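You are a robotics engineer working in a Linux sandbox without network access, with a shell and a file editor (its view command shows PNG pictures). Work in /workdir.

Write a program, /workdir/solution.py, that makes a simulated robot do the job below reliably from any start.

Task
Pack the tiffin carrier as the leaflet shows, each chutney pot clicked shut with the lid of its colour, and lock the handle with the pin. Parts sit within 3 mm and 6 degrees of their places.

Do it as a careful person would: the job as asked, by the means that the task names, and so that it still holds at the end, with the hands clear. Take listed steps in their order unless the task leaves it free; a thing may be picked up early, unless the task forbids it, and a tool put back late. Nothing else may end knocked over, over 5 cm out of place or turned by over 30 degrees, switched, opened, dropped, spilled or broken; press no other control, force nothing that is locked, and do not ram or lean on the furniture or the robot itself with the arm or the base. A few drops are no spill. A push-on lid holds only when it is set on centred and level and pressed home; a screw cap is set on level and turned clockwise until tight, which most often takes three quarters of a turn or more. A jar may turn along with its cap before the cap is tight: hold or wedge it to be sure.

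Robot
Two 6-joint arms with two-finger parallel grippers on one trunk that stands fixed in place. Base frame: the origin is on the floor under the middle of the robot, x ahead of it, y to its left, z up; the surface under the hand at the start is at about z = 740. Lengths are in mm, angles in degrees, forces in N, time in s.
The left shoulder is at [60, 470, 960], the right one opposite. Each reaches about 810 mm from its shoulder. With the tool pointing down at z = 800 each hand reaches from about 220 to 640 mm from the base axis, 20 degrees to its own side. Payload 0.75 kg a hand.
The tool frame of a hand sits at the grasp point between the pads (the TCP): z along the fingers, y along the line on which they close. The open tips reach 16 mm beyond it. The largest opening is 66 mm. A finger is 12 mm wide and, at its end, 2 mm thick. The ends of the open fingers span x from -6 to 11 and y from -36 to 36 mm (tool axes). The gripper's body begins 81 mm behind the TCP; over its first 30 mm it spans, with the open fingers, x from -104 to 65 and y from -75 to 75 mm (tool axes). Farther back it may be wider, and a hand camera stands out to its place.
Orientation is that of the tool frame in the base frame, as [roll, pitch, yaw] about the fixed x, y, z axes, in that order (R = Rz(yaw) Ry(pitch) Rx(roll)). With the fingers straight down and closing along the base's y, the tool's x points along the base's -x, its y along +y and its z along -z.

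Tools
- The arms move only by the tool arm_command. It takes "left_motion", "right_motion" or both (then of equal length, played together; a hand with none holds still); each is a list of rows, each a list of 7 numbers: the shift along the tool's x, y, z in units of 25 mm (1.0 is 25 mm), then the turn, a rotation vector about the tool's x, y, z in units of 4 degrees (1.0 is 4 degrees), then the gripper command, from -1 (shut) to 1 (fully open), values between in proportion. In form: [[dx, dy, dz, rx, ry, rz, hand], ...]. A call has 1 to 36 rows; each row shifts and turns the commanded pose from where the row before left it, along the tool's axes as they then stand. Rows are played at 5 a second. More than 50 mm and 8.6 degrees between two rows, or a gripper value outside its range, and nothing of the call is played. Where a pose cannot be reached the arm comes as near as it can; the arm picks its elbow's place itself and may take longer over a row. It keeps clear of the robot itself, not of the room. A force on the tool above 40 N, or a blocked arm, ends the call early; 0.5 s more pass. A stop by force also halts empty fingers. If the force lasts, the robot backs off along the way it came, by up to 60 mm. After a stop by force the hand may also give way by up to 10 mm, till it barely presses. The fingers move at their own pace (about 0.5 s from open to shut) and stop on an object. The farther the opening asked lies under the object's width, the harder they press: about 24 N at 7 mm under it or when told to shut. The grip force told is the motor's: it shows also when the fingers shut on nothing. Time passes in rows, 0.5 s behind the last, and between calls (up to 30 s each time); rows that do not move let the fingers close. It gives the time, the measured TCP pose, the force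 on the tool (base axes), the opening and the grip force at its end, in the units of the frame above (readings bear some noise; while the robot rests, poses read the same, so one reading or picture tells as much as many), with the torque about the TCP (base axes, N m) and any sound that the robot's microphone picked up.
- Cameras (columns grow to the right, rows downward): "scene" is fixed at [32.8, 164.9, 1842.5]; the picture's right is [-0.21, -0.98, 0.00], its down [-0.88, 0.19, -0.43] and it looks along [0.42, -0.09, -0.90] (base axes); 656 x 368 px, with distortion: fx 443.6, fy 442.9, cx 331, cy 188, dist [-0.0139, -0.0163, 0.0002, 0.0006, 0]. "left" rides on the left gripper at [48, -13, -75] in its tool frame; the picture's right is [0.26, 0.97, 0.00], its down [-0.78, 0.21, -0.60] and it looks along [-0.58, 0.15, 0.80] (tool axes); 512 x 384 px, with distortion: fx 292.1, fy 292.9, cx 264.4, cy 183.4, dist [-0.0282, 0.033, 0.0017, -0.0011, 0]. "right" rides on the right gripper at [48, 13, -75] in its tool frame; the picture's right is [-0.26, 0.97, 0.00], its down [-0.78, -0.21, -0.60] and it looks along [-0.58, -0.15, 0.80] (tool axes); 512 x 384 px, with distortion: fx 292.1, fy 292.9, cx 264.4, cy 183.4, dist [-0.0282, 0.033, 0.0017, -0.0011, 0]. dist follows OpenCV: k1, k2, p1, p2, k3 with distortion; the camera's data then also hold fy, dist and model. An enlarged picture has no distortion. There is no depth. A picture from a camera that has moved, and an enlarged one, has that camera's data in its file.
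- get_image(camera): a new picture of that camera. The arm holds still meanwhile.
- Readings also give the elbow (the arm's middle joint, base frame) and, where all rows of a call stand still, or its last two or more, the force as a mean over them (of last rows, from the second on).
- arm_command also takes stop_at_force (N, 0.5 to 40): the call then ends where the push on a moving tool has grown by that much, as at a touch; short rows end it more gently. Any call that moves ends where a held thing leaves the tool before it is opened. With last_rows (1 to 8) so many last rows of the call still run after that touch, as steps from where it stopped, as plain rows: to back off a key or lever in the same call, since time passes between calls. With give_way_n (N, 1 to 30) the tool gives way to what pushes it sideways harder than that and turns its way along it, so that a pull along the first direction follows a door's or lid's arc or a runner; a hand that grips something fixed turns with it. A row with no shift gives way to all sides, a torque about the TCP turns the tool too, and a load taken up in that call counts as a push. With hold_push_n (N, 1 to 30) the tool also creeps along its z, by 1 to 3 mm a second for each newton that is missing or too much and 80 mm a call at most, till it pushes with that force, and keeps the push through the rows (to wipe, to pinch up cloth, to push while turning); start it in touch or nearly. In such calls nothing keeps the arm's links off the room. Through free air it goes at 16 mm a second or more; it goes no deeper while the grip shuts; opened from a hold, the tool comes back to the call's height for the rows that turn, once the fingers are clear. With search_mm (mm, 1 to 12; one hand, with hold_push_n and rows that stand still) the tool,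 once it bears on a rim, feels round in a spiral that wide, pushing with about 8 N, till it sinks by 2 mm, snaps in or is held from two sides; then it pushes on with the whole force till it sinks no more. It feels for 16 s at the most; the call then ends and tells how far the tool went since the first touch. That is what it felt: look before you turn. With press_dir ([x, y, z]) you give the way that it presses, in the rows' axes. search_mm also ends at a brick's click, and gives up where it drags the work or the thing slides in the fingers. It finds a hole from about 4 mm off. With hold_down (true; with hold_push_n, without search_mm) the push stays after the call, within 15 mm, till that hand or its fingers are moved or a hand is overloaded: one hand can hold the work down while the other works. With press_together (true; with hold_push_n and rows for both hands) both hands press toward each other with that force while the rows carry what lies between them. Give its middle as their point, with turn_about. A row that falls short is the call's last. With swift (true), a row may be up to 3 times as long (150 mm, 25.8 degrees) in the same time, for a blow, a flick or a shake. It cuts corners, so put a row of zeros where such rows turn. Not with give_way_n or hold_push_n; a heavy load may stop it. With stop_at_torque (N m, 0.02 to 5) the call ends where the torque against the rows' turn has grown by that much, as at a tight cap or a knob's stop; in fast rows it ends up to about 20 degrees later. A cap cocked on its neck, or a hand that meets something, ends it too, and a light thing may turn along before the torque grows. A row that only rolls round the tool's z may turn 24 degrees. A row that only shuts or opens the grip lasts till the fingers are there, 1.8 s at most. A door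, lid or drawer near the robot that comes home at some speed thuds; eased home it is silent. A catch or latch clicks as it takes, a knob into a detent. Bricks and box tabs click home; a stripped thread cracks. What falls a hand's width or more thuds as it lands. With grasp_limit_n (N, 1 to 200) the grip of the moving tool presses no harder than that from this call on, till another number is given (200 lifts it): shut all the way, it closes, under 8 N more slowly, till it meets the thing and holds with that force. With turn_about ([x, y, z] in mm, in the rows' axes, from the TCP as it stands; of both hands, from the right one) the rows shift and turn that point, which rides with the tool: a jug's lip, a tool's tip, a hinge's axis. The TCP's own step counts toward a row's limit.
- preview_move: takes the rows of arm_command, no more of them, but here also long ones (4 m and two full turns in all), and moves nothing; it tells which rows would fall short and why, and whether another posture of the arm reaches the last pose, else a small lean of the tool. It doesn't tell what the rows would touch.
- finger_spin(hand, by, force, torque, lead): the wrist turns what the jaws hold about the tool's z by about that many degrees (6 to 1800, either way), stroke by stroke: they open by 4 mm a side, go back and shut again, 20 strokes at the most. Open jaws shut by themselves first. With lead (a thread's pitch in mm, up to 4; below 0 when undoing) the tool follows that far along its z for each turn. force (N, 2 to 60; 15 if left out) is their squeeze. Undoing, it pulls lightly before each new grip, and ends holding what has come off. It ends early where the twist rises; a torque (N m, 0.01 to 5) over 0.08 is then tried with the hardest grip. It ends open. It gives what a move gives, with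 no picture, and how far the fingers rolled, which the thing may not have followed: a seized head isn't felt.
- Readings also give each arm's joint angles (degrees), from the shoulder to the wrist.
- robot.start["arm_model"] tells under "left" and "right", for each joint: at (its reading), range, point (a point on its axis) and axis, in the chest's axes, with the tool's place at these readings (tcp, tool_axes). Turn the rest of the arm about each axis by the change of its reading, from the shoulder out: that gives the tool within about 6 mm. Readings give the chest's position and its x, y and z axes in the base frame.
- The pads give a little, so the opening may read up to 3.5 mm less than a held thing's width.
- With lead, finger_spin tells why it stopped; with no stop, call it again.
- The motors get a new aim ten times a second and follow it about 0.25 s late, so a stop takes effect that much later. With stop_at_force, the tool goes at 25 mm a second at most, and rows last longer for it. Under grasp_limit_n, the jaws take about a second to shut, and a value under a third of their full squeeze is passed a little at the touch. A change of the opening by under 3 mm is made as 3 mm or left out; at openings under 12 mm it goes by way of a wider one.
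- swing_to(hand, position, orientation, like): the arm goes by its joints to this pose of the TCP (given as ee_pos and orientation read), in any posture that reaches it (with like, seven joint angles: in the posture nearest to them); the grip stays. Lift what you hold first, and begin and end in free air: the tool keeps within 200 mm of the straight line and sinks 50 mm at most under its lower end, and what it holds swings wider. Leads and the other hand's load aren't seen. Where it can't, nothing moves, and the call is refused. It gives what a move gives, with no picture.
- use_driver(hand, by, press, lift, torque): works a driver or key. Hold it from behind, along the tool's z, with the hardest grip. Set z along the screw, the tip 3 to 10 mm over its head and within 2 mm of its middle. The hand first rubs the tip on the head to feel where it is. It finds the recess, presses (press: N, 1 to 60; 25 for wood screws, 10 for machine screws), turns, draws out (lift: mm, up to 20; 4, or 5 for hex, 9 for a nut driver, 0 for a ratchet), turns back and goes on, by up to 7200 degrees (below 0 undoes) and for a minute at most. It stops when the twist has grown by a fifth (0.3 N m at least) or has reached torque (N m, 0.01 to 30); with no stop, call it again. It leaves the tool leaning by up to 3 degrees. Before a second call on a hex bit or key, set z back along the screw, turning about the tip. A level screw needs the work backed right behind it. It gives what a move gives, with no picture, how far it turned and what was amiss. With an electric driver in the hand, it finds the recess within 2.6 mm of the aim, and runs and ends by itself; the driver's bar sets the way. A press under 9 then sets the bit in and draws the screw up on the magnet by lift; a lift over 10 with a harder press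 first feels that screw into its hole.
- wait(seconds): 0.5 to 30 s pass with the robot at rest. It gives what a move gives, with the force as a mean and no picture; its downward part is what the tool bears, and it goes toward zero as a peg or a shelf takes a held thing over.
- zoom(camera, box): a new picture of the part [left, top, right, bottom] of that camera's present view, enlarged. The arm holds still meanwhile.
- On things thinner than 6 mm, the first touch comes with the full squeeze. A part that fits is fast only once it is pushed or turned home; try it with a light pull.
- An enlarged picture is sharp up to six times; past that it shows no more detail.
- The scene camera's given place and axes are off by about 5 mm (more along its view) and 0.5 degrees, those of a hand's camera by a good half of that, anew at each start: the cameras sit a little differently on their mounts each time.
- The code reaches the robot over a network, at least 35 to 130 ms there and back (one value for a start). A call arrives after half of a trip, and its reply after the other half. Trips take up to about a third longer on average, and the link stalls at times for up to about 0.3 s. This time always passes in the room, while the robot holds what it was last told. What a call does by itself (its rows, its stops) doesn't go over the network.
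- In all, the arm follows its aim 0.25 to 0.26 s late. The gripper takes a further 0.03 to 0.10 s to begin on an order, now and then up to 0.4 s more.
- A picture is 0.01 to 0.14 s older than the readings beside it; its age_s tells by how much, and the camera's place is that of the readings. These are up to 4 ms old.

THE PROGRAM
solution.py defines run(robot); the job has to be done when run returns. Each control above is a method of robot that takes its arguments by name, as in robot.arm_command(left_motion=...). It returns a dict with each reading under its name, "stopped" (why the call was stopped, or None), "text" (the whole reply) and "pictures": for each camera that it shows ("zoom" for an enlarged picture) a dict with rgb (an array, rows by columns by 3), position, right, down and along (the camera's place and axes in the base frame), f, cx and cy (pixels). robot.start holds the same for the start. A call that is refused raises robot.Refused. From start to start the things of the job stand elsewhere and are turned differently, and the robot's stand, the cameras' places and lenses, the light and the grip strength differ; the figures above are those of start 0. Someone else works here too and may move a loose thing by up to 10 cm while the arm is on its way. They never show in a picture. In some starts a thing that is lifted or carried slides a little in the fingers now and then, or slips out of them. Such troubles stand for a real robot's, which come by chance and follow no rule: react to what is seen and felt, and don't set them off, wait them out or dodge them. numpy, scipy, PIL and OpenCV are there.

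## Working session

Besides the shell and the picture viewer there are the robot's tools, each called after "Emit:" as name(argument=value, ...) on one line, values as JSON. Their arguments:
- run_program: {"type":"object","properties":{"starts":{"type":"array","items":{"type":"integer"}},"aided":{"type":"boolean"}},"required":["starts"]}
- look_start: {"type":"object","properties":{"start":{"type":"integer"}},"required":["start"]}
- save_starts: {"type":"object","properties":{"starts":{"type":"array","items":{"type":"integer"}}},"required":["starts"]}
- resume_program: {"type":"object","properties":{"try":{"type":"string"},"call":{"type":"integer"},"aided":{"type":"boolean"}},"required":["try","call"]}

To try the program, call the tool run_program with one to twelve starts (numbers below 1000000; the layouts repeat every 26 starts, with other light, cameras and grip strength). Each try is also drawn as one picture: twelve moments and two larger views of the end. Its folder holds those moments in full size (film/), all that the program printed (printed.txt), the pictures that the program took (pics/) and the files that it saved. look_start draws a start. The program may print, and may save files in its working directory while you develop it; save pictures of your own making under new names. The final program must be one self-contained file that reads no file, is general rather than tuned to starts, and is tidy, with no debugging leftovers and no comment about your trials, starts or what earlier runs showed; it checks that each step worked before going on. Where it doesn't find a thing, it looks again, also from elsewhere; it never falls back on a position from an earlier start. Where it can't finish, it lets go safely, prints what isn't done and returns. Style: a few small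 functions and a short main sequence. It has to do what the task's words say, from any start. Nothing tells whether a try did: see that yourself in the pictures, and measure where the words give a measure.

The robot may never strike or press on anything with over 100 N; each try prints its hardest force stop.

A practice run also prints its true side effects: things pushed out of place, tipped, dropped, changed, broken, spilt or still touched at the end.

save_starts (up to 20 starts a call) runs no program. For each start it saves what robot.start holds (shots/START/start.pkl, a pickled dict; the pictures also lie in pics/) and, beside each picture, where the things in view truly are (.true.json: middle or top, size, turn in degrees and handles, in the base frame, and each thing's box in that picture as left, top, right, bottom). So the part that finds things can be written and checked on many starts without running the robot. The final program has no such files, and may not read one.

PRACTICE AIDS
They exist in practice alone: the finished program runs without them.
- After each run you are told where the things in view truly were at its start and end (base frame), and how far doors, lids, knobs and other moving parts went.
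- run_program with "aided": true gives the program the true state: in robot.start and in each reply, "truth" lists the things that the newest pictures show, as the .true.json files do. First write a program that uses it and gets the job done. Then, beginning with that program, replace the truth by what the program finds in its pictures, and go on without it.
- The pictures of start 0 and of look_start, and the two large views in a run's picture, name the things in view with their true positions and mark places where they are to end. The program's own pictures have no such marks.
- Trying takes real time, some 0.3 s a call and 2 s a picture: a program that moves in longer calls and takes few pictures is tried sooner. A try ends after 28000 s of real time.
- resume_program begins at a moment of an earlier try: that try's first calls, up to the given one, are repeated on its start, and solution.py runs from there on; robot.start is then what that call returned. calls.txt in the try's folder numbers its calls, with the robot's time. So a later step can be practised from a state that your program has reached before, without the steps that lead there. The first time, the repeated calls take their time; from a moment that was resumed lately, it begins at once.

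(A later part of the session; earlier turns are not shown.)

```bash
cd /workdir; cat src/g_plan.py; cat src/d_shapes.py
```

```text
# ---------------------------------------------------------------- planning grips and ways

class Solid:
    """A convex body, held as planes that bound it."""

    def __init__(self, corners):
        self.corners, self.middle, self.half = corners, (corners.min(0) + corners.max(0)) / 2, np.ptp(corners, axis=0) / 2
        self.normals = np.vstack([np.unique(ConvexHull(corners).equations[:, :3].round(3), axis=0), ball(1, 70)])
        self.offsets = (corners @ self.normals.T).max(0)

    def gap(self, points, radii, enough):
        """The least gap to these spheres (their middles as three rows), or enough if it is more."""
        off = abs(points - self.middle[:, None]) - self.half[:, None]
        near = np.maximum(np.maximum(off[0], off[1]), off[2]) < enough + radii
        return ((self.normals @ points[:, near] - self.offsets[:, None]).max(0) - radii[near]).min(initial=enough)


FINGER = Solid(np.vstack([box(xs, ys, [z]) for z, xs, ys in [
    (16, (-4, 8), (0, 2)), (-29.5, (-22, 23), (2.5, 21)), (-47, (-27.5, 27.5), (3.5, 26)), (-74, (-19, 19), (4, 26))]]))
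BODY = [Solid(corners) for corners in (
    box([-20, 20], [-75, 75], [-98, -74]), box([-31, 31], [-50, 50], [-99, -95]), box([-38, 16], [-17, 17], [-131, -98]),
    np.vstack([box([x], [-21, 21], [z]) for x, z in [(-104, -96), (-114, -118), (-73, -136), (-38, -134), (-38, -115)]]),
    np.vstack([disc(27, -131, 12), can(42, -240, -185, 12)]))]
CAMERA = {side: Solid(np.vstack([ball(13, 30) + [53, -13 * side, -82], [[20, -5 * side, -98]]])) for side in (1, -1)}
DOWN = turn(Y * 180)


def room(arm, T, opening, obstacles, enough=12.0, load=None):
    """The least gap between the hand at T, with its load, and the obstacles or the table.

    The fingers may come closer than the rest, so their gaps count for more.
    """
    points, radii = T[:3, :3].T @ (obstacles[:, :3] - T[:3, 3]).T, obstacles[:, 3]
    folded = np.array([points[0], abs(points[1]) - opening / 2, points[2]])
    tips = carry(T, box([-4, 8], [-opening / 2 - 2, opening / 2 + 2], [16]))[:, 2].min() - TABLE
    gap = min(enough, 3 * tips, 2 + 1.5 * FINGER.gap(folded, radii, (enough - 2) / 1.5))
    for solid in BODY + [CAMERA[arm.side]] + ([load] if load else []):
        if gap > -3:
            gap = solid.gap(points, radii, min(gap, (solid.corners @ T[2, :3]).min() + T[2, 3] - TABLE))
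    return gap


def around(obstacles, point, radius):
    """Those obstacles that a hand working at this point may meet."""
    offsets = obstacles[:, :3] - point
    return obstacles[np.hypot(offsets[:, 0], offsets[:, 1]) < np.minimum(radius, 90 + 3 * (offsets[:, 2] + 10))]


class Grip:
    """A way to hold a part: the tool's pose in the part's frame, the width between the pads, the squeeze,
    the height from which the part is let go, and a cost for being awkward."""

    def __init__(self, contact, pad, lean, width, force, tilt=0.0, drop=0.0, cost=0.0, aside=0.0):
        self.pose = contact @ turn(X * tilt) @ turn(Y * -lean) @ DOWN @ shift([-2 - aside, 0, -pad])
        self.width, self.force, self.drop = width, force, drop
        self.cost = cost + 0.1 * ((lean + 5) / 25) ** 2 + 0.05 * (tilt / 25) ** 2 + 0.03 * drop


@functools.cache
def grips_of(shape, use="pack"):
    """The ways to hold a part: to pack it, to shift it on the table, or to slide it in the carrier."""
    leans = range(-45, 56, 5) if use == "shift" else range(-30, 46, 5)
    if shape in TINS:
        return [Grip(turn(Z * side) @ shift([0, RIM - 1, RIM_HEIGHT - 19]) @ turn(Z * flip), 16, lean, 2, 200,
                     cost=abs(lean) / 100 + abs(side) / 300)
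                for side in (-16, 0, 16) for flip in (0, 180) for lean in range(-30, 31, 5)]
    if shape is ROLL and use == "shift":
        return [Grip(shift(X * along), max(12, 8 + abs(tilt) / 5), lean, 25, 3, tilt, 1, abs(along) / 150)
                for along in (-20, -10, 0, 10, 20) for lean in leans[1::2] for tilt in range(-24, 25, 8)]
    if shape is LADDOO and use == "shift":
        return [Grip(np.eye(4), pad, lean, 33, 4.5, tilt, 1, (pad - 12) / 10)
                for pad in (12, 15, 18) for lean in leans for tilt in range(-20, 21, 10) if pad == 12 or lean > 40]
    if shape is LADDOO and use == "slide":
        return [Grip(np.eye(4), 16.5, lean, 33, 4.5, tilt) for lean in leans for tilt in (-8, 0, 8)]
    if shape is ROLL:
        return [Grip(shift(X * along), 13.5, lean, 25, 3, tilt, 5 + abs(tilt) / 4 + more, abs(along) / 150)
                for along in range(-20, 21, 8) for lean in range(-24, 41, 8) for tilt in range(-24, 25, 6) for more in (0, 3, 6, 9)]
    if shape is LADDOO:
        return [Grip(np.eye(4), 13, lean, 33, 4.5, tilt, drop) for lean in leans for tilt in (-8, 0, 8) for drop in (1, 3, 5, 8)]
    if shape in POTS.values():
        return [Grip(shift(Z * z), 16, lean, 32, 10, cost=abs(z - 16) / 60) for lean in leans for z in (16, 20)]
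    if shape in CAPS.values():
        return [Grip(shift(Z * (2.8 + abs(lean) / 25)), 16, lean, 36.5, 10, aside=np.clip(lean / 6, -3, 3)) for lean in leans]
    if shape is LID:
        return [Grip(shift(Z * (12 + abs(lean) / 15)), 16, lean, 35, 200) for lean in leans]
    if shape is HANDLE and use == "shift":
        return [Grip(shift(Z * 44), 12, lean, 18, 200, tilt, 1) for lean in (-15, 0, 15) for tilt in range(-90, 91, 5)]
    if shape is HANDLE:
        return [Grip(shift(Z * 44), 10, lean, 18, 200, tilt) for lean in leans for tilt in range(-20, 21, 10)]
    return [Grip(shift(PIN_HEAD), 10, lean, 18, 200, cost=abs(lean - 15) / 40) for lean in range(5, 36, 5)]


def alike(shape, pose):
    """The poses in which the part looks the same as in this one."""
    if shape is PIN:
        return [frame(pose[:3, 3], Z - pose[2, 0] * pose[:3, 0], pose[:3, 0]) @ turn(X * roll) for roll in sorted(range(-80, 81, 5), key=abs)]
    return [pose @ turn(Z * yaw) for yaw in range(0, 360, shape.period or 10)]


def ways_out(world, shape, pose):
    """Lists of shifts that lead a part from this pose out into free air."""
    if not inside(world, pose):
        return [[Z * z for z in (0, 15, 40)]]
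    if shape is PIN:
        return [[-pose[:3, 0] * x for x in (0, 25, 80, 170)]]
    top = world.carrier.pose[2, 3] + POST_TOP + 12 + shape.rest * shape.small - pose[2, 3]
    if not shape.small:
        return [[Z * z for z in (0, 15, (top + 15) / 2, top)]]
    across = world.carrier.pose[:3, 1] * -np.sign(world.carrier.pose[0, 1])
    return [[Z * z for z in (0, 15, 45)] + [Z * (45 + k * max(top - 45, 30)) + across * k * out for k in (0.3, 0.6, 1)]
            for out in (0, 60)]


def hemmed(world, shape, pose):
    """Whether a part lies so deep in the carrier that the hand has to come by the way that the part leaves."""
    return inside(world, pose) and shape is not PIN


def way_in(pose, grip):
    """The shifts by which the open hand comes, along its fingers, to a part that lies free."""
    return [-(pose @ grip.pose)[:3, 2] * z for z in (0, 20, 40, 60)]


def strain(q):
    """A cost for joints near their limits."""
    return (0.2 * np.exp((q[1] - 68) / 2) + 0.1 * np.exp((30 - q[2]) / 10) + 0.03 * (q[3] / 60) ** 2
            + 0.2 * np.exp((15 - q[4]) / 3) + 0.03 * (q[5] / 150) ** 2)


def rate(world, arm, thing, grip, pose, obstacles, picking, worst=2.5, spare=4.0):
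    """The least risk of using this grip at one of the poses that are like this one, that pose, and the way out."""
    best = worst, None, None
    for P in alike(thing.shape, pose):
        T = shift(Z * (0 if picking else grip.drop)) @ P @ grip.pose
        q = arm.joints(T, spare)
        if q is None:
            continue
        base, gap, checks = strain(q), grip.width + 4, []
        if picking and not hemmed(world, thing.shape, P):
            gap = grip.width + 9
            own = np.vstack([obstacles, carry_beads(P, thing.shape.body - [0, 0, 0, 4])])
            checks = list(zip(way_in(P, grip), [gap, gap, gap, WIDEST], [own] * 4))
        for way in ways_out(world, thing.shape, P):
            risk = base
            for offset, opening, near in checks + [(offset, gap, obstacles) for offset in way]:
                there = arm.joints(shift(offset) @ T, spare - 2)
                if there is None or abs(there - q).max() > (100 if thing.shape is PIN else 60):
                    break
                risk = max(risk, base + np.exp(-room(arm, shift(offset) @ T, opening, near) / 3) + 0.2 * np.exp((26 - there[2]) / 5))
                if risk >= best[0]:
                    break
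            else:
                best = risk, P, way
    return best


class Plan:
    """The least risky of these grips for taking a thing at one pose and setting it down at another."""

    def __init__(self, world, arm, thing, source, target, grips=None, worst=4.0):
        near_source, near_target = (around(world.obstacles(thing), P[:3, 3], 250) for P in (source, target))
        self.arm, self.risk, self.grip = arm, worst, None
        for grip in sorted(grips or grips_of(thing.shape), key=lambda grip: grip.cost):
            if grip.cost > self.risk - 0.05 or all(arm.joints(P @ grip.pose, 4.0) is None for P in alike(thing.shape, source)):
                continue
            risk, end, _ = rate(world, arm, thing, grip, target, near_target, False, min(2.5, self.risk - grip.cost))
            if end is not None:
                more, start, way = rate(world, arm, thing, grip, source, near_source, True, min(2.5, self.risk - grip.cost - risk))
                if start is not None:
                    self.risk, self.grip, self.source, self.way, self.target = grip.cost + risk + more, grip, start, way, target


def best_plan(world, thing, target, use="pack"):
    """The plan of the packing arm; the pin is left to the other, on whose side its head is, unless that is far harder."""
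    arms = world.arms if thing.shape is PIN else [world.packer]
    plans = [Plan(world, arm, thing, thing.pose, target, grips_of(thing.shape, use)) for arm in arms]
    return min(plans, key=lambda plan: (plan.grip is None, plan.risk + 0.6 * (plan.arm is world.packer)))


def good_grips(world, arm, thing, target):
    """Grips of all slants that serve well for setting a thing down at this pose, and the risk of the best."""
    near, least, rated = around(world.obstacles(thing), target[:3, 3], 250), 2.5, {}
    for grip in sorted(grips_of(thing.shape), key=lambda grip: grip.cost):
        slant = tuple(np.round(4 * grip.pose[:2, 2]))
        worst = min(least + 0.6, rated.get(slant, [3.0])[0]) - grip.cost
        risk, end, _ = rate(world, arm, thing, grip, target, near, False, worst) if worst > 0.03 else (0, None, None)
        if end is not None:
            rated[slant], least = (risk + grip.cost, grip), min(least, risk + grip.cost)
    return [grip for risk, grip in rated.values() if risk < least + 0.6], least


def free_points(world, thing, arm):
    """Points of bare table with room for a thing, those first that lie best for this arm and the packing one."""
    gaps = cKDTree(world.obstacles(thing)[:, :2]).query(world.ground[:, :2])[0]
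    far = np.max([np.linalg.norm((world.ground - one.shoulder)[:, :2], axis=1) for one in (arm, world.packer)], axis=0)
    merit = np.minimum(gaps, max(55, thing.shape.size + 15)) - 0.25 * np.maximum(far, 480) - 1e3 * (gaps < 28)
    while np.isfinite(merit).any():
        yield (point := world.ground[merit.argmax()])
        merit[np.linalg.norm(world.ground - point, axis=1) < 25] = -np.inf


def free_spots(world, thing, arm, count):
    """Poses for a thing, clear of other things, at so many free points. A toppled handle is stood up nearly and let rock."""
    others, spots, shape = world.obstacles(thing), [], thing.shape
    tree, toppled = cKDTree(others[:, :2]), shape is HANDLE and thing.pose[2, 2] < 0.5
    for point in itertools.islice(free_points(world, thing, arm), count):
        for yaw in range(0, 360, 30) if toppled else range(0, max(shape.period, 1), 15):
            pose = upright(point + Z * (shape.rest + 4.5 * toppled), yaw) @ turn(X * 18 * toppled)
            body = carry_beads(pose, shape.body)
            if (tree.query(body[:, :2])[0] - body[:, 3]).min() > 10:
                spots.append(pose)
    return spots


def plan_for(world, thing, target):
    """The next move that brings a thing toward its target: straight there, or to a spot where it can be taken better."""
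    packer, loose = world.packer, grips_of(thing.shape, "shift")
    grips, least = good_grips(world, packer, thing, target)
    best = best_plan(world, thing, target)
    if best.grip and (best.risk < least + 0.5 or not thing.shape.small):
        return best
    bound = best.risk - 0.4
    for arm in world.arms if grips else ():
        if not Plan(world, arm, thing, thing.pose, thing.pose, loose).grip:
            continue
        spots = free_spots(world, thing, arm, 8)
        onward = [Plan(world, packer, thing, pose, target, grips).risk for pose in spots]
        if min(onward, default=0) > bound and arm is not packer:
            onward = [2.0 + Plan(world, packer, thing, pose, pose, loose[::3]).risk / 4 for pose in spots]
        for risk, pose in sorted(zip(onward, spots), key=lambda pair: pair[0])[:12 if thing.shape.small else None]:
            plan = Plan(world, arm, thing, thing.pose, pose, loose, min(4.0, 2 * (bound - risk)))
            if plan.grip:
                best, bound = plan, risk + plan.risk / 2 - 0.05
    return best


def nearer(world, arm):
    """A shift, of well under 5 cm, by which the tin in this hand can draw a far carrier better into both arms' reach."""
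    others, middle, tool = world.obstacles(world.carrier, arm.load), world.carrier.pose[:3, 3], arm.tool()
    needs = (middle - arm.shoulder, 590), (carry(world.carrier.pose, PIN_HEAD) - world.helper.shoulder, 730)
    shifts = sorted(box(span(-42, 42, 6), span(-42, 42, 6), [0]), key=lambda d: (
        sum(max(np.linalg.norm((way + d)[:2]), easy) for way, easy in needs) + 0.3 * np.linalg.norm(d)))
    free = lambda d: ((np.linalg.norm((others[:, :3] - middle - d)[:, :2], axis=1) - others[:, 3]).min() > 82
                      and room(arm, shift(d) @ tool, 12, others) > 8)
    return next(d for d in shifts if np.linalg.norm(d) < 10 or (np.linalg.norm(d) < 42 and free(d)))


def burden(arm):
    """What the hand holds, as a solid in the tool's frame."""
    return Solid(carry(arm.hold, arm.load.shape.hull)) if arm.load else None


def vantage(world, arm, point, distance, slant=Z, ray=None):
    """Joint readings, near the present ones, from which the camera sees this point from about that side, or None.

    The point then lies just past the fingertips, or else on this ray from the camera, in the tool's axes;
    with a ray, only the steepness of the slant counts.
    """
    line, care = (arm.lens()[:3, :3] @ unit([0, -0.22, 1]), 1) if ray is None else (ray, 3 * Z)
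    now, options = arm.tool(arm.wish), []
    for yaw, *lean in itertools.product(range(-180, 180, 30), range(-60, 61, 15), range(-60, 61, 15)):
        R = turn([*lean, 0]) @ turn(Z * (yaw + yaw_of(now))) @ turn(X * 180)
        T = shift(point - carry(R, arm.lens()[:3, 3] + distance * line)) @ R
        q = arm.joints(T, 3.0)
        if q is not None and T[0, 3] > 180:
            options.append((100 * np.linalg.norm(care * (carry(R, line) + unit(slant))) + 0.1 * np.linalg.norm(q - arm.wish), q))
    obstacles, load = world.obstacles(arm.load), burden(arm)
    for _, q in sorted(options, key=lambda pair: pair[0])[:60]:
        if room(arm, arm.tool(q), WIDEST, obstacles, 24.0, load) > 22:
            return q
    return None if distance > 400 else vantage(world, arm, point, distance + 30, slant, ray)


def raised(arm, q, z):
    """The joint readings with the tool lifted to this height, and drawn in as far as that needs."""
    T = arm.tool(q)
    inward = unit((arm.shoulder - T[:3, 3]) * [1, 1, 0])
    lifted = (arm.joints(shift(Z * max(z - T[2, 3], 0) + inward * d) @ T) for d in range(0, 240, 20))
    return next((p for p in lifted if p is not None and abs(p - q).max() < 90), q)


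def levelled(arm, q):
    """Joint readings near q at which the load is upright."""
    T = arm.tool(q)
    p = arm.joints(spun(T, np.degrees(np.cross((T @ arm.hold)[:3, 2], Z))))
    return q if p is None or abs(p - q).max() > 30 else p


def route(world, arm, goal):
    """Takes the hand to these joint readings by the lowest way that has room."""
    obstacles, load, best = world.obstacles(arm.load), burden(arm), (-np.inf, None)
    lowest = lambda T: T[:3, 3] + Z * (min(0, (load.corners @ T[2, :3]).min() if load else 0) - 70)
    gap = lambda T: room(arm, T, arm.opening, around(obstacles, lowest(T), 300), 30.0, load)
    ends = [(T[:3, 3], gap(T)) for T in (arm.tool(arm.wish), arm.tool(goal))]
    for z in (0, *range(840, 1150, 50)):
        stops = [arm.wish, raised(arm, arm.wish, z), raised(arm, goal, z), goal]
        path = [q for a, b in zip(stops, stops[1:]) for q in np.linspace(a, b, int(abs(a - b).max() / 2.5) + 2)[1:]]
        if arm.load and arm.load.shape in POTS.values():
            path = [levelled(arm, q) for q in path[:-1]] + [goal]
        poses = [arm.tool(q) for q in path]
        spare = min(gap(T) - min(28, *(g + 0.15 * np.linalg.norm(T[:3, 3] - p) for p, g in ends)) for T in poses)
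        best = max(best, (spare, path), key=lambda pair: pair[0])
        if spare > -3:
            break
    arm.travel(*best[1])

# ---------------------------------------------------------------- the parts' shapes

def disc(radius, z, n=72, x=0.0):
    a = np.arange(n) * 2 * np.pi / n
    return np.column_stack([x + radius * np.cos(a), radius * np.sin(a), np.full(n, float(z))])


def can(radius, z0, z1, n=48):
    return np.vstack([disc(radius, z0, n), disc(radius, z1, n)])


def rod(radius, x0, x1, z=0.0, n=32):
    return can(radius, x0, x1, n)[:, [2, 0, 1]] + Z * z


def box(xs, ys, zs):
    return np.array(list(itertools.product(xs, ys, zs)), float)


def ball(radius, n=400):
    z, a = np.linspace(-1, 1, n), np.arange(n) * np.pi * (3 - 5 ** 0.5)
    return radius * np.column_stack([np.sqrt(1 - z * z) * np.cos(a), np.sqrt(1 - z * z) * np.sin(a), z])


def span(low, high, step=4.0):
    return np.linspace(low, high, int((high - low) / step) + 2)


def beads(radius, *points):
    """Spheres as rows of x, y, z and radius; bodies to keep clear of are made of them."""
    points = np.vstack(points)
    return np.column_stack([points, np.full(len(points), float(radius))])


def carry_beads(T, body):
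    return np.column_stack([carry(T, body[:, :3]), body[:, 3]])


def likeness(colours, cue):
    """From 0 to 1: how much these colours look like a part with this cue, and not like the table."""
    logs = np.log(colours + 4)
    a, b = logs[..., 0] - logs[..., 1], logs[..., 1] - logs[..., 2]
    ramp = lambda v, low, high: np.clip((v - low) / (high - low), 0, 1)
    if cue == "green":
        return ramp(-a, 0.05, 0.3) * ramp(b, -0.02, 0.1)
    if cue == "red":
        return ramp(1.3 * a - b, 0.15, 0.55)
    if cue == "food":
        return ramp(b - 1.3 * a, 0.08, 0.3) * ramp(a, -0.15, -0.05)
    if cue == "warm":
        return ramp(a + b, 0.35, 0.85)
    if cue == "black":
        return ramp(-logs[..., 0], -5.0, -4.3) * ramp(-a - b, -0.6, -0.3)
    if cue == "vivid":
        return ramp(abs(1.3 * a - b), 0.18, 0.32)
    if cue == "paper":
        return ramp(logs[..., 1], 4.6, 4.9) * ramp(-a - b, -0.6, -0.3)
    return ramp(-a - b, -0.6, -0.15)


PLAIN = {"steel": "any", "food": "warm"}


class Shape:
    """A rigid part as convex pieces, each with the colour cue of its outline ("any": just an edge).

    The first piece's cue and its middle height serve to find the part. body is what a hand must keep clear
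    of, rest the height of its origin above the table, period the turn after which it looks the same (0: it
    is round), freedom the sigma of its pose as it lies about, and slack how far its outline may stray.
    """

    def __init__(self, name, pieces, body=(), rest=0.0, period=0, freedom=(8, 8, 5, 0, 0, 0), slack=0.15, rough=None):
        self.name, self.pieces, self.rest, self.period, self.rough = name, pieces, rest, period, rough or self
        self.body, self.freedom, self.slack = np.vstack([np.zeros((0, 4)), *body]), np.array(freedom, float), slack
        self.corners = np.vstack([points for points, _ in pieces])
        self.middle = (self.corners.min(0) + self.corners.max(0)) / 2
        self.hull = np.vstack([self.corners, self.corners[self.corners[:, 2] < 100] * [1, 1, 0]])
        self.size = float(np.linalg.norm(self.corners - self.middle, axis=1).max())
        self.small, self.cue = self.size < 45, pieces[0][1]

    def mapped(self, M, **traits):
        """The shape as it is after this turn or squash."""
        return Shape(self.name, [(carry(M, points), cue) for points, cue in self.pieces], slack=self.slack, **traits)

    def plain(self):
        """The shape as it is seen against steel: food shows by any warm hue, and steel by its edges alone."""
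        pieces = [(points, PLAIN.get(cue, cue)) for points, cue in self.pieces]
        plain = Shape(self.name, pieces, (), self.rest, self.period, self.freedom, self.slack)
        return plain if self.cue in PLAIN else self


RIM, RIM_HEIGHT, TIN_FLOOR, SEAT, PITCH = 61.5, 48.4, 4.0, 6.0, 42.0
LANE, WELL, QUARTER, CAP_HEIGHT, HANDLE_HEIGHT = 31.5, 38.1, 25.0, 20.0, 151.0
POST, POST_TOP, HOLE_HEIGHT, PIN_HEAD = 67.5, 174.3, 159.5, -91 * X
TURNING = (8, 8, 3, 0, 0, 6)

TIN = Shape("tin", [(disc(RIM, RIM_HEIGHT, 96), "steel")]
            + [(box([62 * sx, 75 * sx], [8.5 * sy, 11 * sy], [44]), "steel") for sx in (1, -1) for sy in (1, -1)],
            [beads(1, *(disc(RIM - 1, z, 96) for z in span(12, 47, 8))), beads(3, box([-72, -66, 66, 72], [-9, 9], [37]))],
            period=180, freedom=TURNING)
RIM_TOP = [(disc(60.85, RIM_HEIGHT, 128), 1.7)] + [
    (box(span(64 * sx, 73 * sx, 2 * sx), [9.75 * sy], [41.1]), 2.4) for sx in (1, -1) for sy in (1, -1)]
ANY_TIN = Shape("tin", RIM_TOP, period=180, freedom=TURNING, rough=TIN)
INSIDES = [
    Shape("ribbed tin", [(box(span(-46, 46, 3), [y], [17.3]), 2.4) for y in (-15.5, 15.5)],
          [beads(1, box(span(-48, 48), [-15.5, 15.5], [16.3]))]),
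    Shape("three-well tin", [(disc(18.1, 12.6, 36, x), 1.8) for x in (-WELL, 0, WELL)],
          [beads(1, *(disc(18, 11.6, 24, x) for x in (-WELL, 0, WELL)))]),
    Shape("quartered tin", [(box(span(-55, 55, 3), [0], [26.5]), 2.4), (box([0], span(-55, 55, 3), [26.5]), 2.4)],
          [beads(1, box(span(-58, 58), [0], [18, 25.5]), box([0], span(-58, 58), [18, 25.5]))])]
TINS = [Shape(inside.name, RIM_TOP + inside.pieces, [TIN.body, inside.body], period=180, freedom=TURNING, rough=TIN)
        for inside in INSIDES]

BASE = Shape("base", [(disc(72, 6, 96), "steel")])
BASE_ASLANT = Shape("base", [(disc(72, 8.8, 96), "steel")])
POSTS = Shape("uprights", [(np.vstack([box([s * (POST - 1.25), s * (POST + 1.25)], [-7, 7], [130, 166.3]),
                                       box([s * (POST - 1), s * (POST + 1)], [-2.4, 2.4], [POST_TOP])]), "any") for s in (1, -1)])
HOLES = Shape("holes", POSTS.pieces + [(rod(4.3, s * POST - 1.25, s * POST - 1.2, HOLE_HEIGHT), "any") for s in (1, -1)])
CARRIER = Shape("carrier", BASE.pieces + POSTS.pieces,
                [beads(5, disc(67, 6, 64)), beads(1.3, box([-POST, POST], [-5.7, 0, 5.7], span(10, POST_TOP - 1)))],
                period=180, freedom=TURNING)
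LID = Shape("tiffin lid", [(disc(62, 9, 96), "steel"), (can(17.6, 9.8, 19), "black")],
            [beads(3, *(disc(r, 6, 64) for r in (25, 42, 59)), disc(14.5, 16, 16))], freedom=(8, 8, 3, 0, 0, 0))
KNOB = Shape("knob", LID.pieces[1:])
HANDLE = Shape("handle", [(box([-78, 78], [-14, 14], [0, 2.5]), "steel"),
                          (np.vstack([rod(9, -33.5, 33.5, 44), rod(7.5, -35, 35, 44)]), "black")],
               [beads(2, box(span(-76, 76), [-12, 0, 12], [1])), beads(3, box([-46, 46], [-8, 8], span(4, 44))),
                beads(9, box(span(-36, 36), [0], [44]))], period=180, freedom=TURNING)
PIN = Shape("pin", [(rod(3, -78, 77), "steel"), (np.vstack([rod(9, -100.5, -81.5), rod(7.5, -102, -80)]), "black")],
            [beads(3, box(span(-78, 77), [0], [0])), beads(9, box(span(-95, -87), [0], [0]))],
            rest=9, period=360, freedom=TURNING)
LOCKING = Shape("pin", PIN.plain().pieces[::-1], period=360, freedom=TURNING)
TIP = Shape("tip", [(np.vstack([rod(3, 62, 77), rod(1.6, 79, 80)]), "steel")], slack=0.05)
ON_STAND = {HANDLE: 20.0, PIN: 24.2}
FALLEN = {HANDLE: [shift(Z * z) for z in (0, 10, 20)] + [shift(Z * z) @ turn(X * 90) for z in (13, 23, 33)],
          PIN: [shift(Z * z) for z in (6, 15, 24)]}
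STAND = beads(2, box(span(-90, 90, 6), span(-22, 22, 6), [6]), box([-66, -60, -54, 54, 60, 66], span(-22, 22), [20]))

ROLL = Shape("cheela roll", [(rod(12.8, -34.5, 34.5), "food")],
             [beads(13, box(span(-22, 22), [0], [0])), beads(4, rod(9, -31, 31, n=10))],
             rest=12.6, period=180, freedom=(8, 8, 5, 0, 6, 8), slack=0.4)
LADDOO = Shape("laddoo", [(ball(17.0), "food")], [beads(17, np.zeros(3))], rest=16.3, slack=0.4)
POTS = {colour: Shape(colour + " pot", [(can(radius, 0.5, 26.7), colour)], [beads(3, can(13, 3, 24, 20), can(13, 10, 17, 20))])
        for colour, radius in (("green", 15.6), ("red", 16.0))}
CAPS = {colour: Shape(colour + " lid", [(can(18.4, 0, 9.5), colour)], [beads(5, disc(13.4, 5, 16), disc(4, 5, 4))])
        for colour in ("green", "red")}
```

```bash
cd /workdir; cat src/a_geo.py src/b_arm.py
```

```text
"""Packs the tiffin carrier as its leaflet shows and locks the handle with the pin.

Both arms first calibrate themselves on their own pictures. Every part is then found by fitting
its outline, taken with a grip planned for clearance, measured in the hand, set down and checked.
Lengths are in mm; a pose is a 4 x 4 matrix in the base frame.
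"""
import copy
import functools
import itertools
import re

import cv2
import numpy as np
from scipy import ndimage
from scipy.optimize import linear_sum_assignment
from scipy.spatial import ConvexHull, cKDTree
from scipy.spatial.transform import Rotation

X, Y, Z = np.eye(3)
TABLE = 740.0


class Trouble(Exception):
    """A step went wrong in a way that another attempt may mend."""


MISHAPS = Trouble, ValueError, cv2.error  # the last two come of a picture that shows too little to compute with


# ---------------------------------------------------------------- geometry

def unit(v):
    v = np.asarray(v, float)
    return v / (np.linalg.norm(v, axis=-1, keepdims=True) + 1e-12)


def shift(p):
    T = np.eye(4)
    T[:3, 3] = p
    return T


def turn(degrees):
    """The pose that turns by a rotation vector."""
    T = np.eye(4)
    T[:3, :3] = cv2.Rodrigues(np.radians(np.asarray(degrees, float)))[0]
    return T


def frame(p, z, x):
    """The pose at p with this z axis and its x axis as near to x as can be."""
    z = unit(z)
    y = unit(np.cross(z, x))
    T = shift(p)
    T[:3, :3] = np.column_stack([np.cross(y, z), y, z])
    return T


def inv(T):
    return np.linalg.inv(T)


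def carry(T, points):
    return np.asarray(points, float) @ T[:3, :3].T + T[:3, 3]


def twist(T):
    """The rotation vector of a pose, in degrees."""
    return np.degrees(cv2.Rodrigues(np.ascontiguousarray(T[:3, :3]))[0].ravel())


def yaw_of(T):
    return np.degrees(np.arctan2(T[1, 0], T[0, 0]))


def upright(p, yaw=0.0):
    return shift(p) @ turn(Z * yaw)


def spun(T, degrees):
    """The pose turned about its own origin, by a rotation vector in the base's axes."""
    return shift(T[:3, 3]) @ turn(degrees) @ shift(-T[:3, 3]) @ T


def blend(A, B, k):
    T = A @ turn(k * twist(inv(A) @ B))
    T[:3, 3] = A[:3, 3] + k * (B[:3, 3] - A[:3, 3])
    return T


def between(A, B, mm, degrees):
    """Poses on the straight way from A to B, B included, in steps no longer than given."""
    n = int(max(np.linalg.norm(B[:3, 3] - A[:3, 3]) / mm, np.linalg.norm(twist(inv(A) @ B)) / degrees)) + 1
    return [blend(A, B, k / n) for k in range(1, n + 1)]


def solve(residuals, x, sigma, scales, trust=0.25):
    """Robust Gauss-Newton steps from x, one for each scale, with a prior of this sigma about zero."""
    free = np.flatnonzero(sigma)
    x = np.array(x, float)
    for scale in scales:
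        r = residuals(x)
        J = np.array([residuals(x + 1e-3 * step) - r for step in np.diag(sigma)[free]]).T * 1e3
        w = trust / (scale * (1 + (r / scale) ** 2)) ** 2
        H = J.T @ (J * w[:, None]) + np.eye(len(free))
        x[free] -= sigma[free] * np.linalg.solve(H, J.T @ (w * r) + x[free] / sigma[free])
    return x


# ---------------------------------------------------------------- arms

UPPER_ARM, FOREARM, HAND = np.array([59.55, 0.0, 300.0]), 300.0, 199.7
JOINT_LOW = np.array([-120.0, -80.0, 24.0, -125.0, 11.0, -168.0])
JOINT_HIGH = np.array([120.0, 69.3, 168.0, 125.0, 121.0, 168.0])
SPARE, LEEWAY = np.array([1, 0.2, 1, 1, 1, 1]), np.array([8, 1, 1, 8, 3, 5])
DITHER = np.array([0.5, 1.2, -0.7, 0.7, 0.7, 0.7])
FADING = np.vstack([np.linspace([1.4] * 6, [0.4, 0.4, 0.1, 0.4, 0.4, 1], 14), np.linspace(1.0, 0.5, 5)[:, None] * np.eye(6)[5]])
FRICTION = np.array([0.1, 0.85, 0.35, 0.2, 0.3, 0.2])
STIFFNESS = np.array([1.2, 4.3, 3.5, 0.45, 1.0, 0.1])
FLEX = 0.2
WIDEST = 66.0
PICTURE, FOCAL = np.array([512, 384]), 292.0


def forward(q):
    """The tool's pose relative to the shoulder at these joint angles."""
    return (turn(Z * q[0]) @ turn(Y * q[1]) @ shift(UPPER_ARM) @ turn(Y * q[2]) @ shift(Z * FOREARM)
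            @ turn(Z * q[3]) @ turn(Y * q[4]) @ turn(Z * q[5]) @ shift(Z * HAND))


def inverse(T):
    """The elbow-up joint angles for a tool pose relative to the shoulder; out of reach, those of the stretched arm."""
    w = T[:3, 3] - HAND * T[:3, 2]
    upper, crank = np.linalg.norm(UPPER_ARM), np.arctan2(UPPER_ARM[0], UPPER_ARM[2])
    cos = np.clip((w @ w - upper ** 2 - FOREARM ** 2) / (2 * upper * FOREARM), -1, 1)
    bend = np.arccos(cos)
    lift = np.arctan2(np.hypot(w[0], w[1]), w[2]) - np.arctan2(FOREARM * np.sin(bend), upper + FOREARM * cos)
    q = np.degrees([np.arctan2(w[1], w[0]), lift - crank, bend + crank])
    M = (turn(Z * q[0]) @ turn(Y * (q[1] + q[2]))).T @ T
    wrist = [np.arctan2(M[1, 2], M[0, 2]), np.arccos(np.clip(M[2, 2], -1, 1)), np.arctan2(M[2, 1], -M[2, 0])]
    return np.r_[q, np.degrees(wrist)]


def sag(q):
    """By how much gravity bends each soft joint beyond its command; FLEX times that more goes unread."""
    upper, fore = np.sin(np.radians([q[1] + 11, q[1] + q[2]]))
    return np.array([0.0, 0.7 * upper + 0.7 * fore, 0.45 * fore, 0.0, 0.0, 0.0])


class Arm:
    """One arm with its calibration (joint offsets, camera mount, shoulder pose, focal length) and its camera's tint."""

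    SIGMA = np.array([1, .7, .7, 2.5, 2.5, 2.5, .4, .4, .4, 3, 3, 4, .5, .5, 4, 4, 3, .003])

    def __init__(self, robot, name):
        self.robot, self.name = robot, name
        self.side = 1.0 if name == "left" else -1.0
        self.shoulder = np.array([60.0, 470.0 * self.side, 960.0])
        self.mount = frame([48, -13 * self.side, -75], [-0.58, 0.155 * self.side, 0.80], [0.259 * self.side, 0.966, 0])
        self.calibration, self.tint, self.snapped = np.zeros(len(self.SIGMA)), np.ones(3, np.float32), False
        self.read(robot.start)
        self.wish, self.command, self.bias = self.q.copy(), self.q - sag(self.q), np.zeros(6)
        self.jaws, self.way, self.load, self.plan, self.hold = WIDEST, [], None, None, None

    def read(self, reply):
        T = shift(reply[self.name + "_ee_pos"] - self.shoulder)
        T[:3, :3] = Rotation.from_euler("xyz", reply[self.name + "_orientation"], degrees=True).as_matrix()
        self.q, self.opening, self.reply = inverse(T), reply[self.name + "_opening"], reply
        self.snapped |= bool(re.search("heard.*(snap|click)", reply["text"]))

    def base(self):
        return shift(self.shoulder + self.calibration[14:17]) @ turn([*self.calibration[12:14], 0])

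    def tool(self, q=None):
        """Where the tool truly is at these joint readings, by default the present ones."""
        q = self.q if q is None else q
        return self.base() @ forward(q + self.calibration[:6] + FLEX * sag(q))

    def lens(self):
        """The camera's pose in the tool's frame."""
        return shift(self.calibration[9:12]) @ self.mount @ turn(self.calibration[6:9])

    def joints(self, T, spare=0.0):
        """The joint readings at which the tool is truly at T, or None if it cannot get there."""
        q = inverse(inv(self.base()) @ T) - self.calibration[:6]
        q -= FLEX * sag(q)
        return q if np.all((q > JOINT_LOW + spare * SPARE) & (q < JOINT_HIGH - spare * SPARE)) else None

    def toward(self, T):
        """The joint readings for T, or, where that is just out of reach, for T leaning a little outward."""
        axis = unit(np.cross(T[:3, 2], T[:3, 3] - self.shoulder))
        for degrees in np.arange(0, 5, 0.25):
            if (q := self.joints(spun(T, degrees * axis), -LEEWAY)) is not None:
                return q
        raise Trouble(f"the {self.name} arm cannot reach")

    def pressing(self, q, newtons):
        """The joint readings to aim at, so that a tool that is held up at q presses straight down."""
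        levers = np.array([(forward(q + step) - forward(q))[2, 3] for step in np.eye(6)]) / np.radians(1000)
        return q - newtons * levers / STIFFNESS

    def mirrored(self, q):
        return np.array(q, float) * [self.side, 1, 1, self.side, 1, self.side]

    def send(self, commands, **options):
        """Plays these joint commands as rows; a call that ends early raises Trouble."""
        for start in range(0, len(commands), 36):
            part = list(np.minimum(commands[start:start + 36], JOINT_HIGH + (LEEWAY + 1) * SPARE))
            poses = [forward(q) for q in [self.command] + part]
            steps = [inv(A) @ B for A, B in zip(poses, poses[1:])]
            rows = [[*map(float, S[:3, 3] / 25), *map(float, twist(S) / 4), 2 * self.jaws / WIDEST - 1] for S in steps]
            try:
                self.read(self.robot.arm_command(**{self.name + "_motion": rows}, **options))
                self.command, why = part[-1], self.reply["stopped"]
            except self.robot.Refused as refusal:
                why = refusal
            if why is not None:
                self.command, self.wish = self.q - sag(self.q), self.q.copy()
                self.resync()
                raise Trouble(f"the {self.name} arm stopped: {why}")

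    def resync(self):
        """Sets the robot's commanded pose anew, so that it and the one kept here agree."""
        T = forward(self.command)
        like = np.insert(self.mirrored(self.command) * [-1, 1, 1, -1, 1, -1], 2, 0.0)
        try:
            self.read(self.robot.swing_to(
                hand=self.name, position=(T[:3, 3] + self.shoulder).tolist(), like=like.tolist(),
                orientation=Rotation.from_matrix(T[:3, :3]).as_euler("xyz", degrees=True).tolist()))
        except self.robot.Refused:
            pass

    def follow(self, path, dither=0.0):
        """Passes through these joint readings, a row each. Dither frees the joints from their friction."""
        shakes = DITHER * dither * (-1.0) ** np.arange(len(path))[:, None]
        pushes = FRICTION * np.clip(np.diff([self.wish, *path], axis=0) / 0.1, -1, 1) * (0.4 if np.any(dither) else 1.0)
        extras = [*(pushes + shakes), 0 if np.any(dither) else pushes[-1], 0]
        self.wish = path[-1]
        self.send([q - sag(q) + self.bias + extra for q, extra in zip([*path, path[-1], path[-1]], extras)])

    def travel(self, *stops, mm=32.0):
        """Moves by the joints through these readings, gently at both ends."""
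        fine = np.vstack([np.linspace(a, b, int(abs(a - b).max() / 3) + 2) for a, b in zip([self.wish, *stops], stops)])
        steps = [inv(forward(a)) @ forward(b) for a, b in zip(fine, fine[1:])]
        run = np.r_[0, np.cumsum([max(np.linalg.norm(S[:3, 3]) / mm, np.linalg.norm(twist(S)) / 6.5) for S in steps])]
        n = int(run[-1]) + 3
        at = np.cumsum(np.minimum(np.minimum(np.arange(1, n + 1), np.arange(n, 0, -1)), 2.5))
        self.follow(list(np.column_stack([np.interp(at / at[-1] * run[-1], run, angles) for angles in fine.T])))

    def line(self, *stops, mm=10.0, dither=1.0):
        """Moves the tool straight through these poses; with dither it ends by letting that die away."""
        path = [self.toward(P) for A, B in zip([self.tool(self.wish), *stops], stops) for P in between(A, B, mm, 3.0)]
        if abs(np.diff([self.wish] + path, axis=0)).max() > 30:
            raise Trouble(f"the {self.name} arm cannot go straight there")
        fading = FADING if dither else FADING[:0]
        self.follow(path + [path[-1]] * len(fading), dither * np.vstack([np.ones((len(path), 6)), fading]))

    def miss(self, point=0 * Z):
        """From where this point of the tool is to where it should be."""
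        return carry(self.tool(self.wish), point) - carry(self.tool(), point)

    def settle(self, T, within=0.7, height=2.5, point=0 * Z):
        """Brings the tool to T in free air, its point this near across and in height, and learns the joints' bias."""
        least = np.inf
        for attempt in range(8):
            self.line(T)
            least = min(least, np.linalg.norm(self.miss()))
            if np.linalg.norm(self.miss(point) / [within, within, height]) < 1 + 0.1 * attempt:
                return
            if least > 7 and attempt >= 2:
                self.bias = np.zeros(6)
                raise Trouble(f"something is in the {self.name} hand's way")
            self.bias = np.clip(self.bias + np.clip(self.wish - self.q, -0.6, 0.6) / (2 + attempt / 2), -1, 1)

    def press(self, newtons):
        """Pushes straight down on what the tool touches, and eases off again."""
        shares = (0.1, 0.2, 0.4, 0.6, 0.8, 0.9, 1, 1, 1, 0.6, 0.3, 0)
        self.send([self.pressing(self.q, k * newtons) - sag(self.q) + self.bias for k in shares])
        self.wish = self.q.copy()

    def holding(self):
        return self.load is not None and self.opening > 0.5 * self.plan.grip.width

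    def set_jaws(self, opening, force=200.0):
        self.jaws = float(np.clip(opening, 0, WIDEST))
        self.send([self.command] * 2, grasp_limit_n=force)

    def look(self, point=None, radius=0.0):
        """The camera's view; given a point, an enlarged view of what lies within this radius of it."""
        centre = half = PICTURE / 2
        if point is not None:
            *across, depth = carry(inv(self.tool() @ self.lens()), point)
            half = half * np.clip(FOCAL * radius / depth / half[1], 0.25, 1)
            centre = np.clip(centre + FOCAL * np.array(across) / depth, half, PICTURE - half)
        reply = self.robot.zoom(camera=self.name, box=[int(round(edge)) for edge in (*(centre - half), *(centre + half))])
        return View(self, reply["pictures"]["zoom"])
```

```bash
cd /workdir; cat src/c_view.py src/e_fit.py
```

```text
# ---------------------------------------------------------------- pictures

WOOD = np.array([0.29, 0.38])


def finger_corners(opening):
    """The corners of each finger's hull, in the tool's frame."""
    rings = [(16.5, -4.5, 8.5, 0, 2), (-29, -22, 23, 4, 22), (-47, -28, 28, 7, 27), (-57, -22, 22, 8, 27)]
    return [np.array([[x, side * (opening / 2 + y), z] for z, x0, x1, y0, y1 in rings for x in (x0, x1) for y in (y0, y1)])
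            for side in (1, -1)]


class View:
    """A picture of a hand camera, with the arm's readings at that moment."""

    def __init__(self, arm, picture):
        self.arm, self.q, self.rgb = arm, arm.q.copy(), picture["rgb"]
        self.f, self.centre = picture["f"], np.array([picture["cx"], picture["cy"]])
        self.smooth = cv2.GaussianBlur(self.rgb.astype(np.float32), (0, 0), 0.7) * arm.tint
        self.clear = np.ones(self.rgb.shape[:2], np.float32)
        self.place()
        for corners in finger_corners(arm.opening):
            self.cover(carry(arm.tool(), corners), 1.5)

    def place(self):
        """Works out where the camera was, by the arm's present calibration."""
        self.pose = self.arm.tool(self.q) @ self.arm.lens()
        self.eye, self.focal = self.pose[:3, 3], self.f * (1 + self.arm.calibration[17])

    def project(self, points):
        P = (points - self.eye) @ self.pose[:3, :3]
        return self.centre + self.focal * P[..., :2] / np.maximum(P[..., 2:], 3.0)

    def pixel(self, point):
        """The size of a pixel at this point."""
        return max((point - self.eye) @ self.pose[:3, 2], 3.0) / self.focal

    def shadow(self, points, margin):
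        """1 in the part of the picture that a convex body takes up, 0 elsewhere."""
        pad = margin * np.vstack([np.eye(3), -np.eye(3)])
        hull = cv2.convexHull(self.project((points[:, None] + pad).reshape(-1, 3)).astype(np.int32))
        return cv2.fillConvexPoly(np.zeros_like(self.clear), hull, 1.0)

    def cover(self, points, margin):
        self.clear = self.clear * (1 - self.shadow(points, margin))

    def through(self, points):
        """The view through an opening with these corners."""
        view = copy.copy(self)
        view.clear = self.clear * self.shadow(points, 0.0)
        return view

    def sample(self, uv):
        """Colours at these pixels, and whether each is in the picture and not hidden."""
        flat = uv.reshape(-1, uv.shape[-2], 2).astype(np.float32)
        colours, clear = (cv2.remap(image, flat, None, cv2.INTER_LINEAR) for image in (self.smooth, self.clear))
        return colours.reshape(uv.shape[:-1] + (3,)), clear.reshape(uv.shape[:-1]) > 0.99


def balance_colours(arm, views):
    """Takes the colour cast out of this arm's pictures, by the hue of the wooden table."""
    hues = -np.diff(np.log(np.vstack([view.smooth[::6, ::6].reshape(-1, 3) for view in views]) + 4))
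    red, blue = np.median(hues[hues.sum(1) > 0.4], axis=0) - WOOD
    for colours in [arm.tint] + [view.smooth for view in views]:
        colours *= np.exp([-red, 0, blue])


def match_features(views):
    """Pairs of like features in two views: both views' numbers and both normalised image points."""
    sift = cv2.SIFT_create(900, contrastThreshold=0.015, enable_precise_upscale=True)
    found, pairs = [], []
    for view in views:
        mask = cv2.erode(view.clear, np.ones((15, 15))).astype(np.uint8)
        keys, marks = sift.detectAndCompute(cv2.cvtColor(view.rgb, cv2.COLOR_RGB2GRAY), mask)
        if len(keys) > 5:
            rays = (np.array([key.pt for key in keys]) - view.centre) / view.f
            found.append((views.index(view), rays, np.sqrt(marks / marks.sum(1, keepdims=True))))
    for (i, rays_i, marks_i), (j, rays_j, marks_j) in itertools.combinations(found, 2):
        cost = 1 - marks_i @ marks_j.T
        best, two = cost.argmin(1), np.partition(cost, 1, axis=1)
        good = (two[:, 0] < 0.55 * two[:, 1]) & (cost.argmin(0)[best] == np.arange(len(best)))
        if good.sum() >= 5:
            pairs.append(np.column_stack([np.tile([i, j], (good.sum(), 1)), rays_i[good], rays_j[best[good]]]))
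    return np.vstack(pairs)


def feature_rays(views, pairs):
    """For both ends of each pair: the camera's rotation, its place and the ray to the feature."""
    poses, zooms = np.array([view.pose for view in views]), np.array([view.focal / view.f for view in views])
    for end in (0, 1):
        k = pairs[:, end].astype(int)
        rays = np.column_stack([pairs[:, 2 + 2 * end:4 + 2 * end] / zooms[k, None], np.ones(len(k))])
        yield poses[k, :3, :3], poses[k, :3, 3], np.einsum("nij,nj->ni", poses[k, :3, :3], rays)


def epipolar_misses(views, pairs):
    """By how many pixels the two rays of each pair miss each other."""
    (Ra, pa, a), (Rb, pb, b) = feature_rays(views, pairs)
    na, nb = np.cross(pb - pa, a), np.cross(pb - pa, b)
    slopes = np.hstack([np.einsum("nji,nj->ni", Rb, na)[:, :2], np.einsum("nji,nj->ni", Ra, nb)[:, :2]])
    return views[0].f * np.sum(na * b, 1) / np.linalg.norm(slopes, axis=1)


def calibrate(arms, views, misses, scales, more=()):
    """Fits both arms' calibrations, and more unknowns of these sigmas, so that misses(unknowns) vanish."""
    def residuals(x):
        for arm, c in zip(arms, x[:36].reshape(2, 18)):
            arm.calibration = c.copy()
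        for view in views:
            view.place()
        return misses(x[36:])

    start = np.concatenate([arm.calibration for arm in arms] + [np.zeros(len(more))])
    x = solve(residuals, start, np.r_[Arm.SIGMA, Arm.SIGMA, more], scales)
    residuals(x)
    return x[36:]


# ---------------------------------------------------------------- finding and fitting

def outline(view, points, T):
    """Points along a convex piece's outline in a view, with their pixels and outward normals."""
    uv = view.project(carry(T, points))
    k = cv2.convexHull(uv.astype(np.float32), returnPoints=False)[:, 0]
    k = np.r_[k, k[0]]
    sides = np.diff(uv[k], axis=0)
    run = np.r_[0, np.cumsum(np.linalg.norm(sides, axis=1))]
    n = int(np.clip(run[-1] / 4, 12, 100))
    at = (np.arange(n) + 0.5) * run[-1] / n
    P = np.column_stack([np.interp(at, run, points[k, axis]) for axis in range(3)])
    along = unit(sides[np.minimum(np.searchsorted(run, at, "right"), len(sides)) - 1])
    return P, view.project(carry(T, P)), np.column_stack([along[:, 1], -along[:, 0]])


def edge_profiles(view, points, cue, T, s, wide):
    """Across a convex piece's outline, at these offsets: how strong an edge is, and how like the piece's own."""
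    P, uv, normal = outline(view, points, T)
    at = lambda d: view.sample(uv[:, None] + normal[:, None] * (s + d)[:, None])
    (within, clear_within), (beyond, clear_beyond) = at(-wide), at(wide)
    if cue == "any":
        likely = np.linalg.norm(np.log(within + 20) - np.log(beyond + 20), axis=2) / 0.3
    else:
        likely = (likeness(within, cue) - likeness(beyond, cue)) / 0.7
    return P, uv, normal, np.linalg.norm(at(0.5)[0] - at(-0.5)[0], axis=2), likely * clear_within * clear_beyond


def ridge_profiles(view, points, width, T, s):
    """The same across a bright level strip of this width, such as the top of a steel rim."""
    ahead = unit(np.gradient(points, axis=0))
    uv, on, beside = (view.project(carry(T, points + d)) for d in (0, ahead, np.cross(Z, ahead) * width / 2))
    normal = unit(on - uv)[:, ::-1] * [1, -1]
    half = np.maximum(abs(np.sum((beside - uv) * normal, 1, keepdims=True)), 1.0)
    samples = [view.sample(uv[:, None] + normal[:, None] * (s + side * (half + d))[..., None]) for d in (-0.8, 0.8) for side in (1, -1)]
    white = np.log([np.minimum(colours[..., 1], colours[..., 2]) + 20 for colours, _ in samples])
    strength = np.sqrt(np.maximum(white[:2] - white[2:], 0).prod(0))
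    return points, uv, normal, strength, strength / 0.1 * samples[2][1] * samples[3][1]


def edge_marks(view, shape, T, reach, plain=True):
    """For each outline point in sight: the point, the edge's pixel, the normal, the edge's offset in mm
    and whether there is a likely edge within reach at all. Pieces without a colour cue count if plain."""
    mm = view.pixel(carry(T, shape.middle))
    far = max(reach / mm, 1.5)
    step = max(0.5, far / 24)
    s = np.arange(-round(far / step), round(far / step) + 1) * step
    marks = [np.zeros((0, 9))]
    for points, cue in [piece for piece in shape.pieces if plain or piece[1] != "any"]:
        if isinstance(cue, str):
            P, uv, normal, strength, likely = edge_profiles(view, points, cue, T, s, 1.5 if cue == "any" else max(2, 0.5 / mm))
        else:
            P, uv, normal, strength, likely = ridge_profiles(view, points, cue, T, s)
        likely = np.clip(likely, 0, 1)
        k = np.argmax((np.sqrt(strength) * likely * np.exp(-(s / far) ** 2))[:, 1:-1], 1) + 1
        rows = np.arange(len(k))
        low, peak, high = (strength[rows, k + d] for d in (-1, 0, 1))
        offset = s[k] + step * np.clip((low - high) / np.minimum(2 * (low - 2 * peak + high), -1e-3), -1, 1)
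        found = likely[rows, k] > 0.3
        marks.append(np.column_stack([P, uv + normal * offset[:, None], normal, offset * mm, found])[view.sample(uv)[1]])
    return np.vstack(marks)


def mark_misses(view, T, marks):
    """By how many pixels the outline at pose T misses these edge marks."""
    return np.sum((view.project(carry(T, marks[:, :3])) - marks[:, 3:5]) * marks[:, 5:7], axis=1)


def nudge(T, x, about):
    return about @ shift(x[:3]) @ turn(x[3:]) @ inv(about) @ T


def views_of(views, shape, T, most=8):
    """Those views that show this place best."""
    point = carry(T, shape.middle)
    seen = [view for view in views if view.sample(view.project(point[None]))[1][0]]
    return sorted(seen, key=lambda view: view.pixel(point) / unit(view.eye - point)[2] ** 2)[:most]


def support(views, shape, T):
    """The share of the outline in sight that has an edge right on it; 0 if too little is in sight."""
    hits = []
    for view in views:
        near = 2 * shape.slack + max(0.25, 0.7 * view.pixel(carry(T, shape.middle)))
        marks = edge_marks(view, shape, T, min(2.0, 2 * near), shape.cue == "any")
        hits += list(marks[:, 8] * (abs(marks[:, 7]) < near))
    return np.mean(hits) if len(hits) >= 15 else 0.0


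def fit(views, shape, T, sigma=None, about=None, reach=8.0):
    """The pose near T at which the shape's outline lies on the pictures' edges, and its support.

    sigma tells how free the pose is along and about the axes of the frame about (by default the part's own).
    """
    sigma = shape.freedom if sigma is None else np.array(sigma, float)
    about = T if about is None else about
    x = np.zeros(6)
    for reach in np.geomspace(reach, 1.0, 6) if views else ():
        now = nudge(T, x, about)
        seen = [(view, view.pixel(carry(now, shape.middle)), edge_marks(view, shape, now, reach, reach <= 2.2)) for view in views]
        seen = [(view, mm, marks[marks[:, 8] > 0]) for view, mm, marks in seen]

        def misses(x):
            moved = nudge(T, x, about)
            return np.concatenate([mark_misses(view, moved, marks) * mm / np.hypot(shape.slack, 0.4 * mm)
                                   for view, mm, marks in seen])

        x = solve(misses, x, sigma, [1.5 * reach] * 2, trust=0.3 * reach)
    return nudge(T, x, about), support(views, shape, nudge(T, x, about))


def plan_view(views, cue, xs, ys, z, steep=8, doubt=1e-3):
    """The mean likeness of each point of a level grid over the views, the steep ones counting most."""
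    grid = np.dstack([*np.meshgrid(xs, ys, indexing="ij"), np.full((len(xs), len(ys)), z)]).astype(np.float32)
    total, weight = np.zeros((2,) + grid.shape[:2], np.float32)
    for view in views:
        colours, clear = view.sample(view.project(grid))
        w = clear * unit(view.eye - grid)[..., 2] ** steep
        total += w * likeness(colours, cue)
        weight += w
    return total / np.maximum(weight, doubt)


def stencil(shape, yaw, step):
    """A filter that answers to the shape's outline from above: plus just inside it, minus just outside."""
    cue, half = shape.cue, int((np.linalg.norm(shape.corners[:, :2], axis=1).max() + 8) / step)
    cover = np.zeros((16 * half + 8,) * 2, np.uint8)
    for points, _ in shape.pieces:
        if abs(points[:, 2].mean() - shape.pieces[0][0][:, 2].mean()) < 15:
            flat = carry(turn(Z * yaw), points)[:, 1::-1] * 8 / step + 8 * half + 4
            cv2.fillConvexPoly(cover, cv2.convexHull(flat.astype(np.int32)), 255)
    cover = cv2.resize(cover.astype(np.float32), (2 * half + 1,) * 2, interpolation=cv2.INTER_AREA)
    kernel = cv2.GaussianBlur(cover, (0, 0), 1.0 / step) - cv2.GaussianBlur(cover, (0, 0), 4.0 / step)
    return 2 * kernel / abs(kernel).sum()


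def find(views, shape, low, high, count, z=None):
    """Up to count fitted poses of the shape between these corners of the table, each with its support."""
    step, z, fine, shape = 2.0, TABLE + ON_STAND.get(shape, shape.rest) if z is None else z, shape, shape.rough
    xs, ys = (np.arange(a - shape.size, b + shape.size, step) for a, b in zip(low, high))
    image = plan_view(views, shape.cue, xs, ys, z + shape.pieces[0][0][:, 2].mean())
    best, yaws = np.zeros((2,) + image.shape, np.float32)
    for yaw in np.arange(0, max(shape.period, 1), 150 / shape.size):
        answer = cv2.filter2D(image, -1, stencil(shape, yaw, step), borderType=cv2.BORDER_REPLICATE)
        yaws[answer > best], best = yaw, np.maximum(best, answer)
    found = []
    for _ in range(count):
        i, j = np.unravel_index(best.argmax(), best.shape)
        T = upright([xs[i], ys[j], z], yaws[i, j])
        for model in dict.fromkeys([shape, fine]):
            T, share = fit(views_of(views, shape, T), model, T, reach=6.0)
        found.append((T, share))
        cv2.circle(best, (int(j), int(i)), int(0.8 * shape.size / step), 0.0, -1)
    return sorted(found, key=lambda pair: -pair[1])
```

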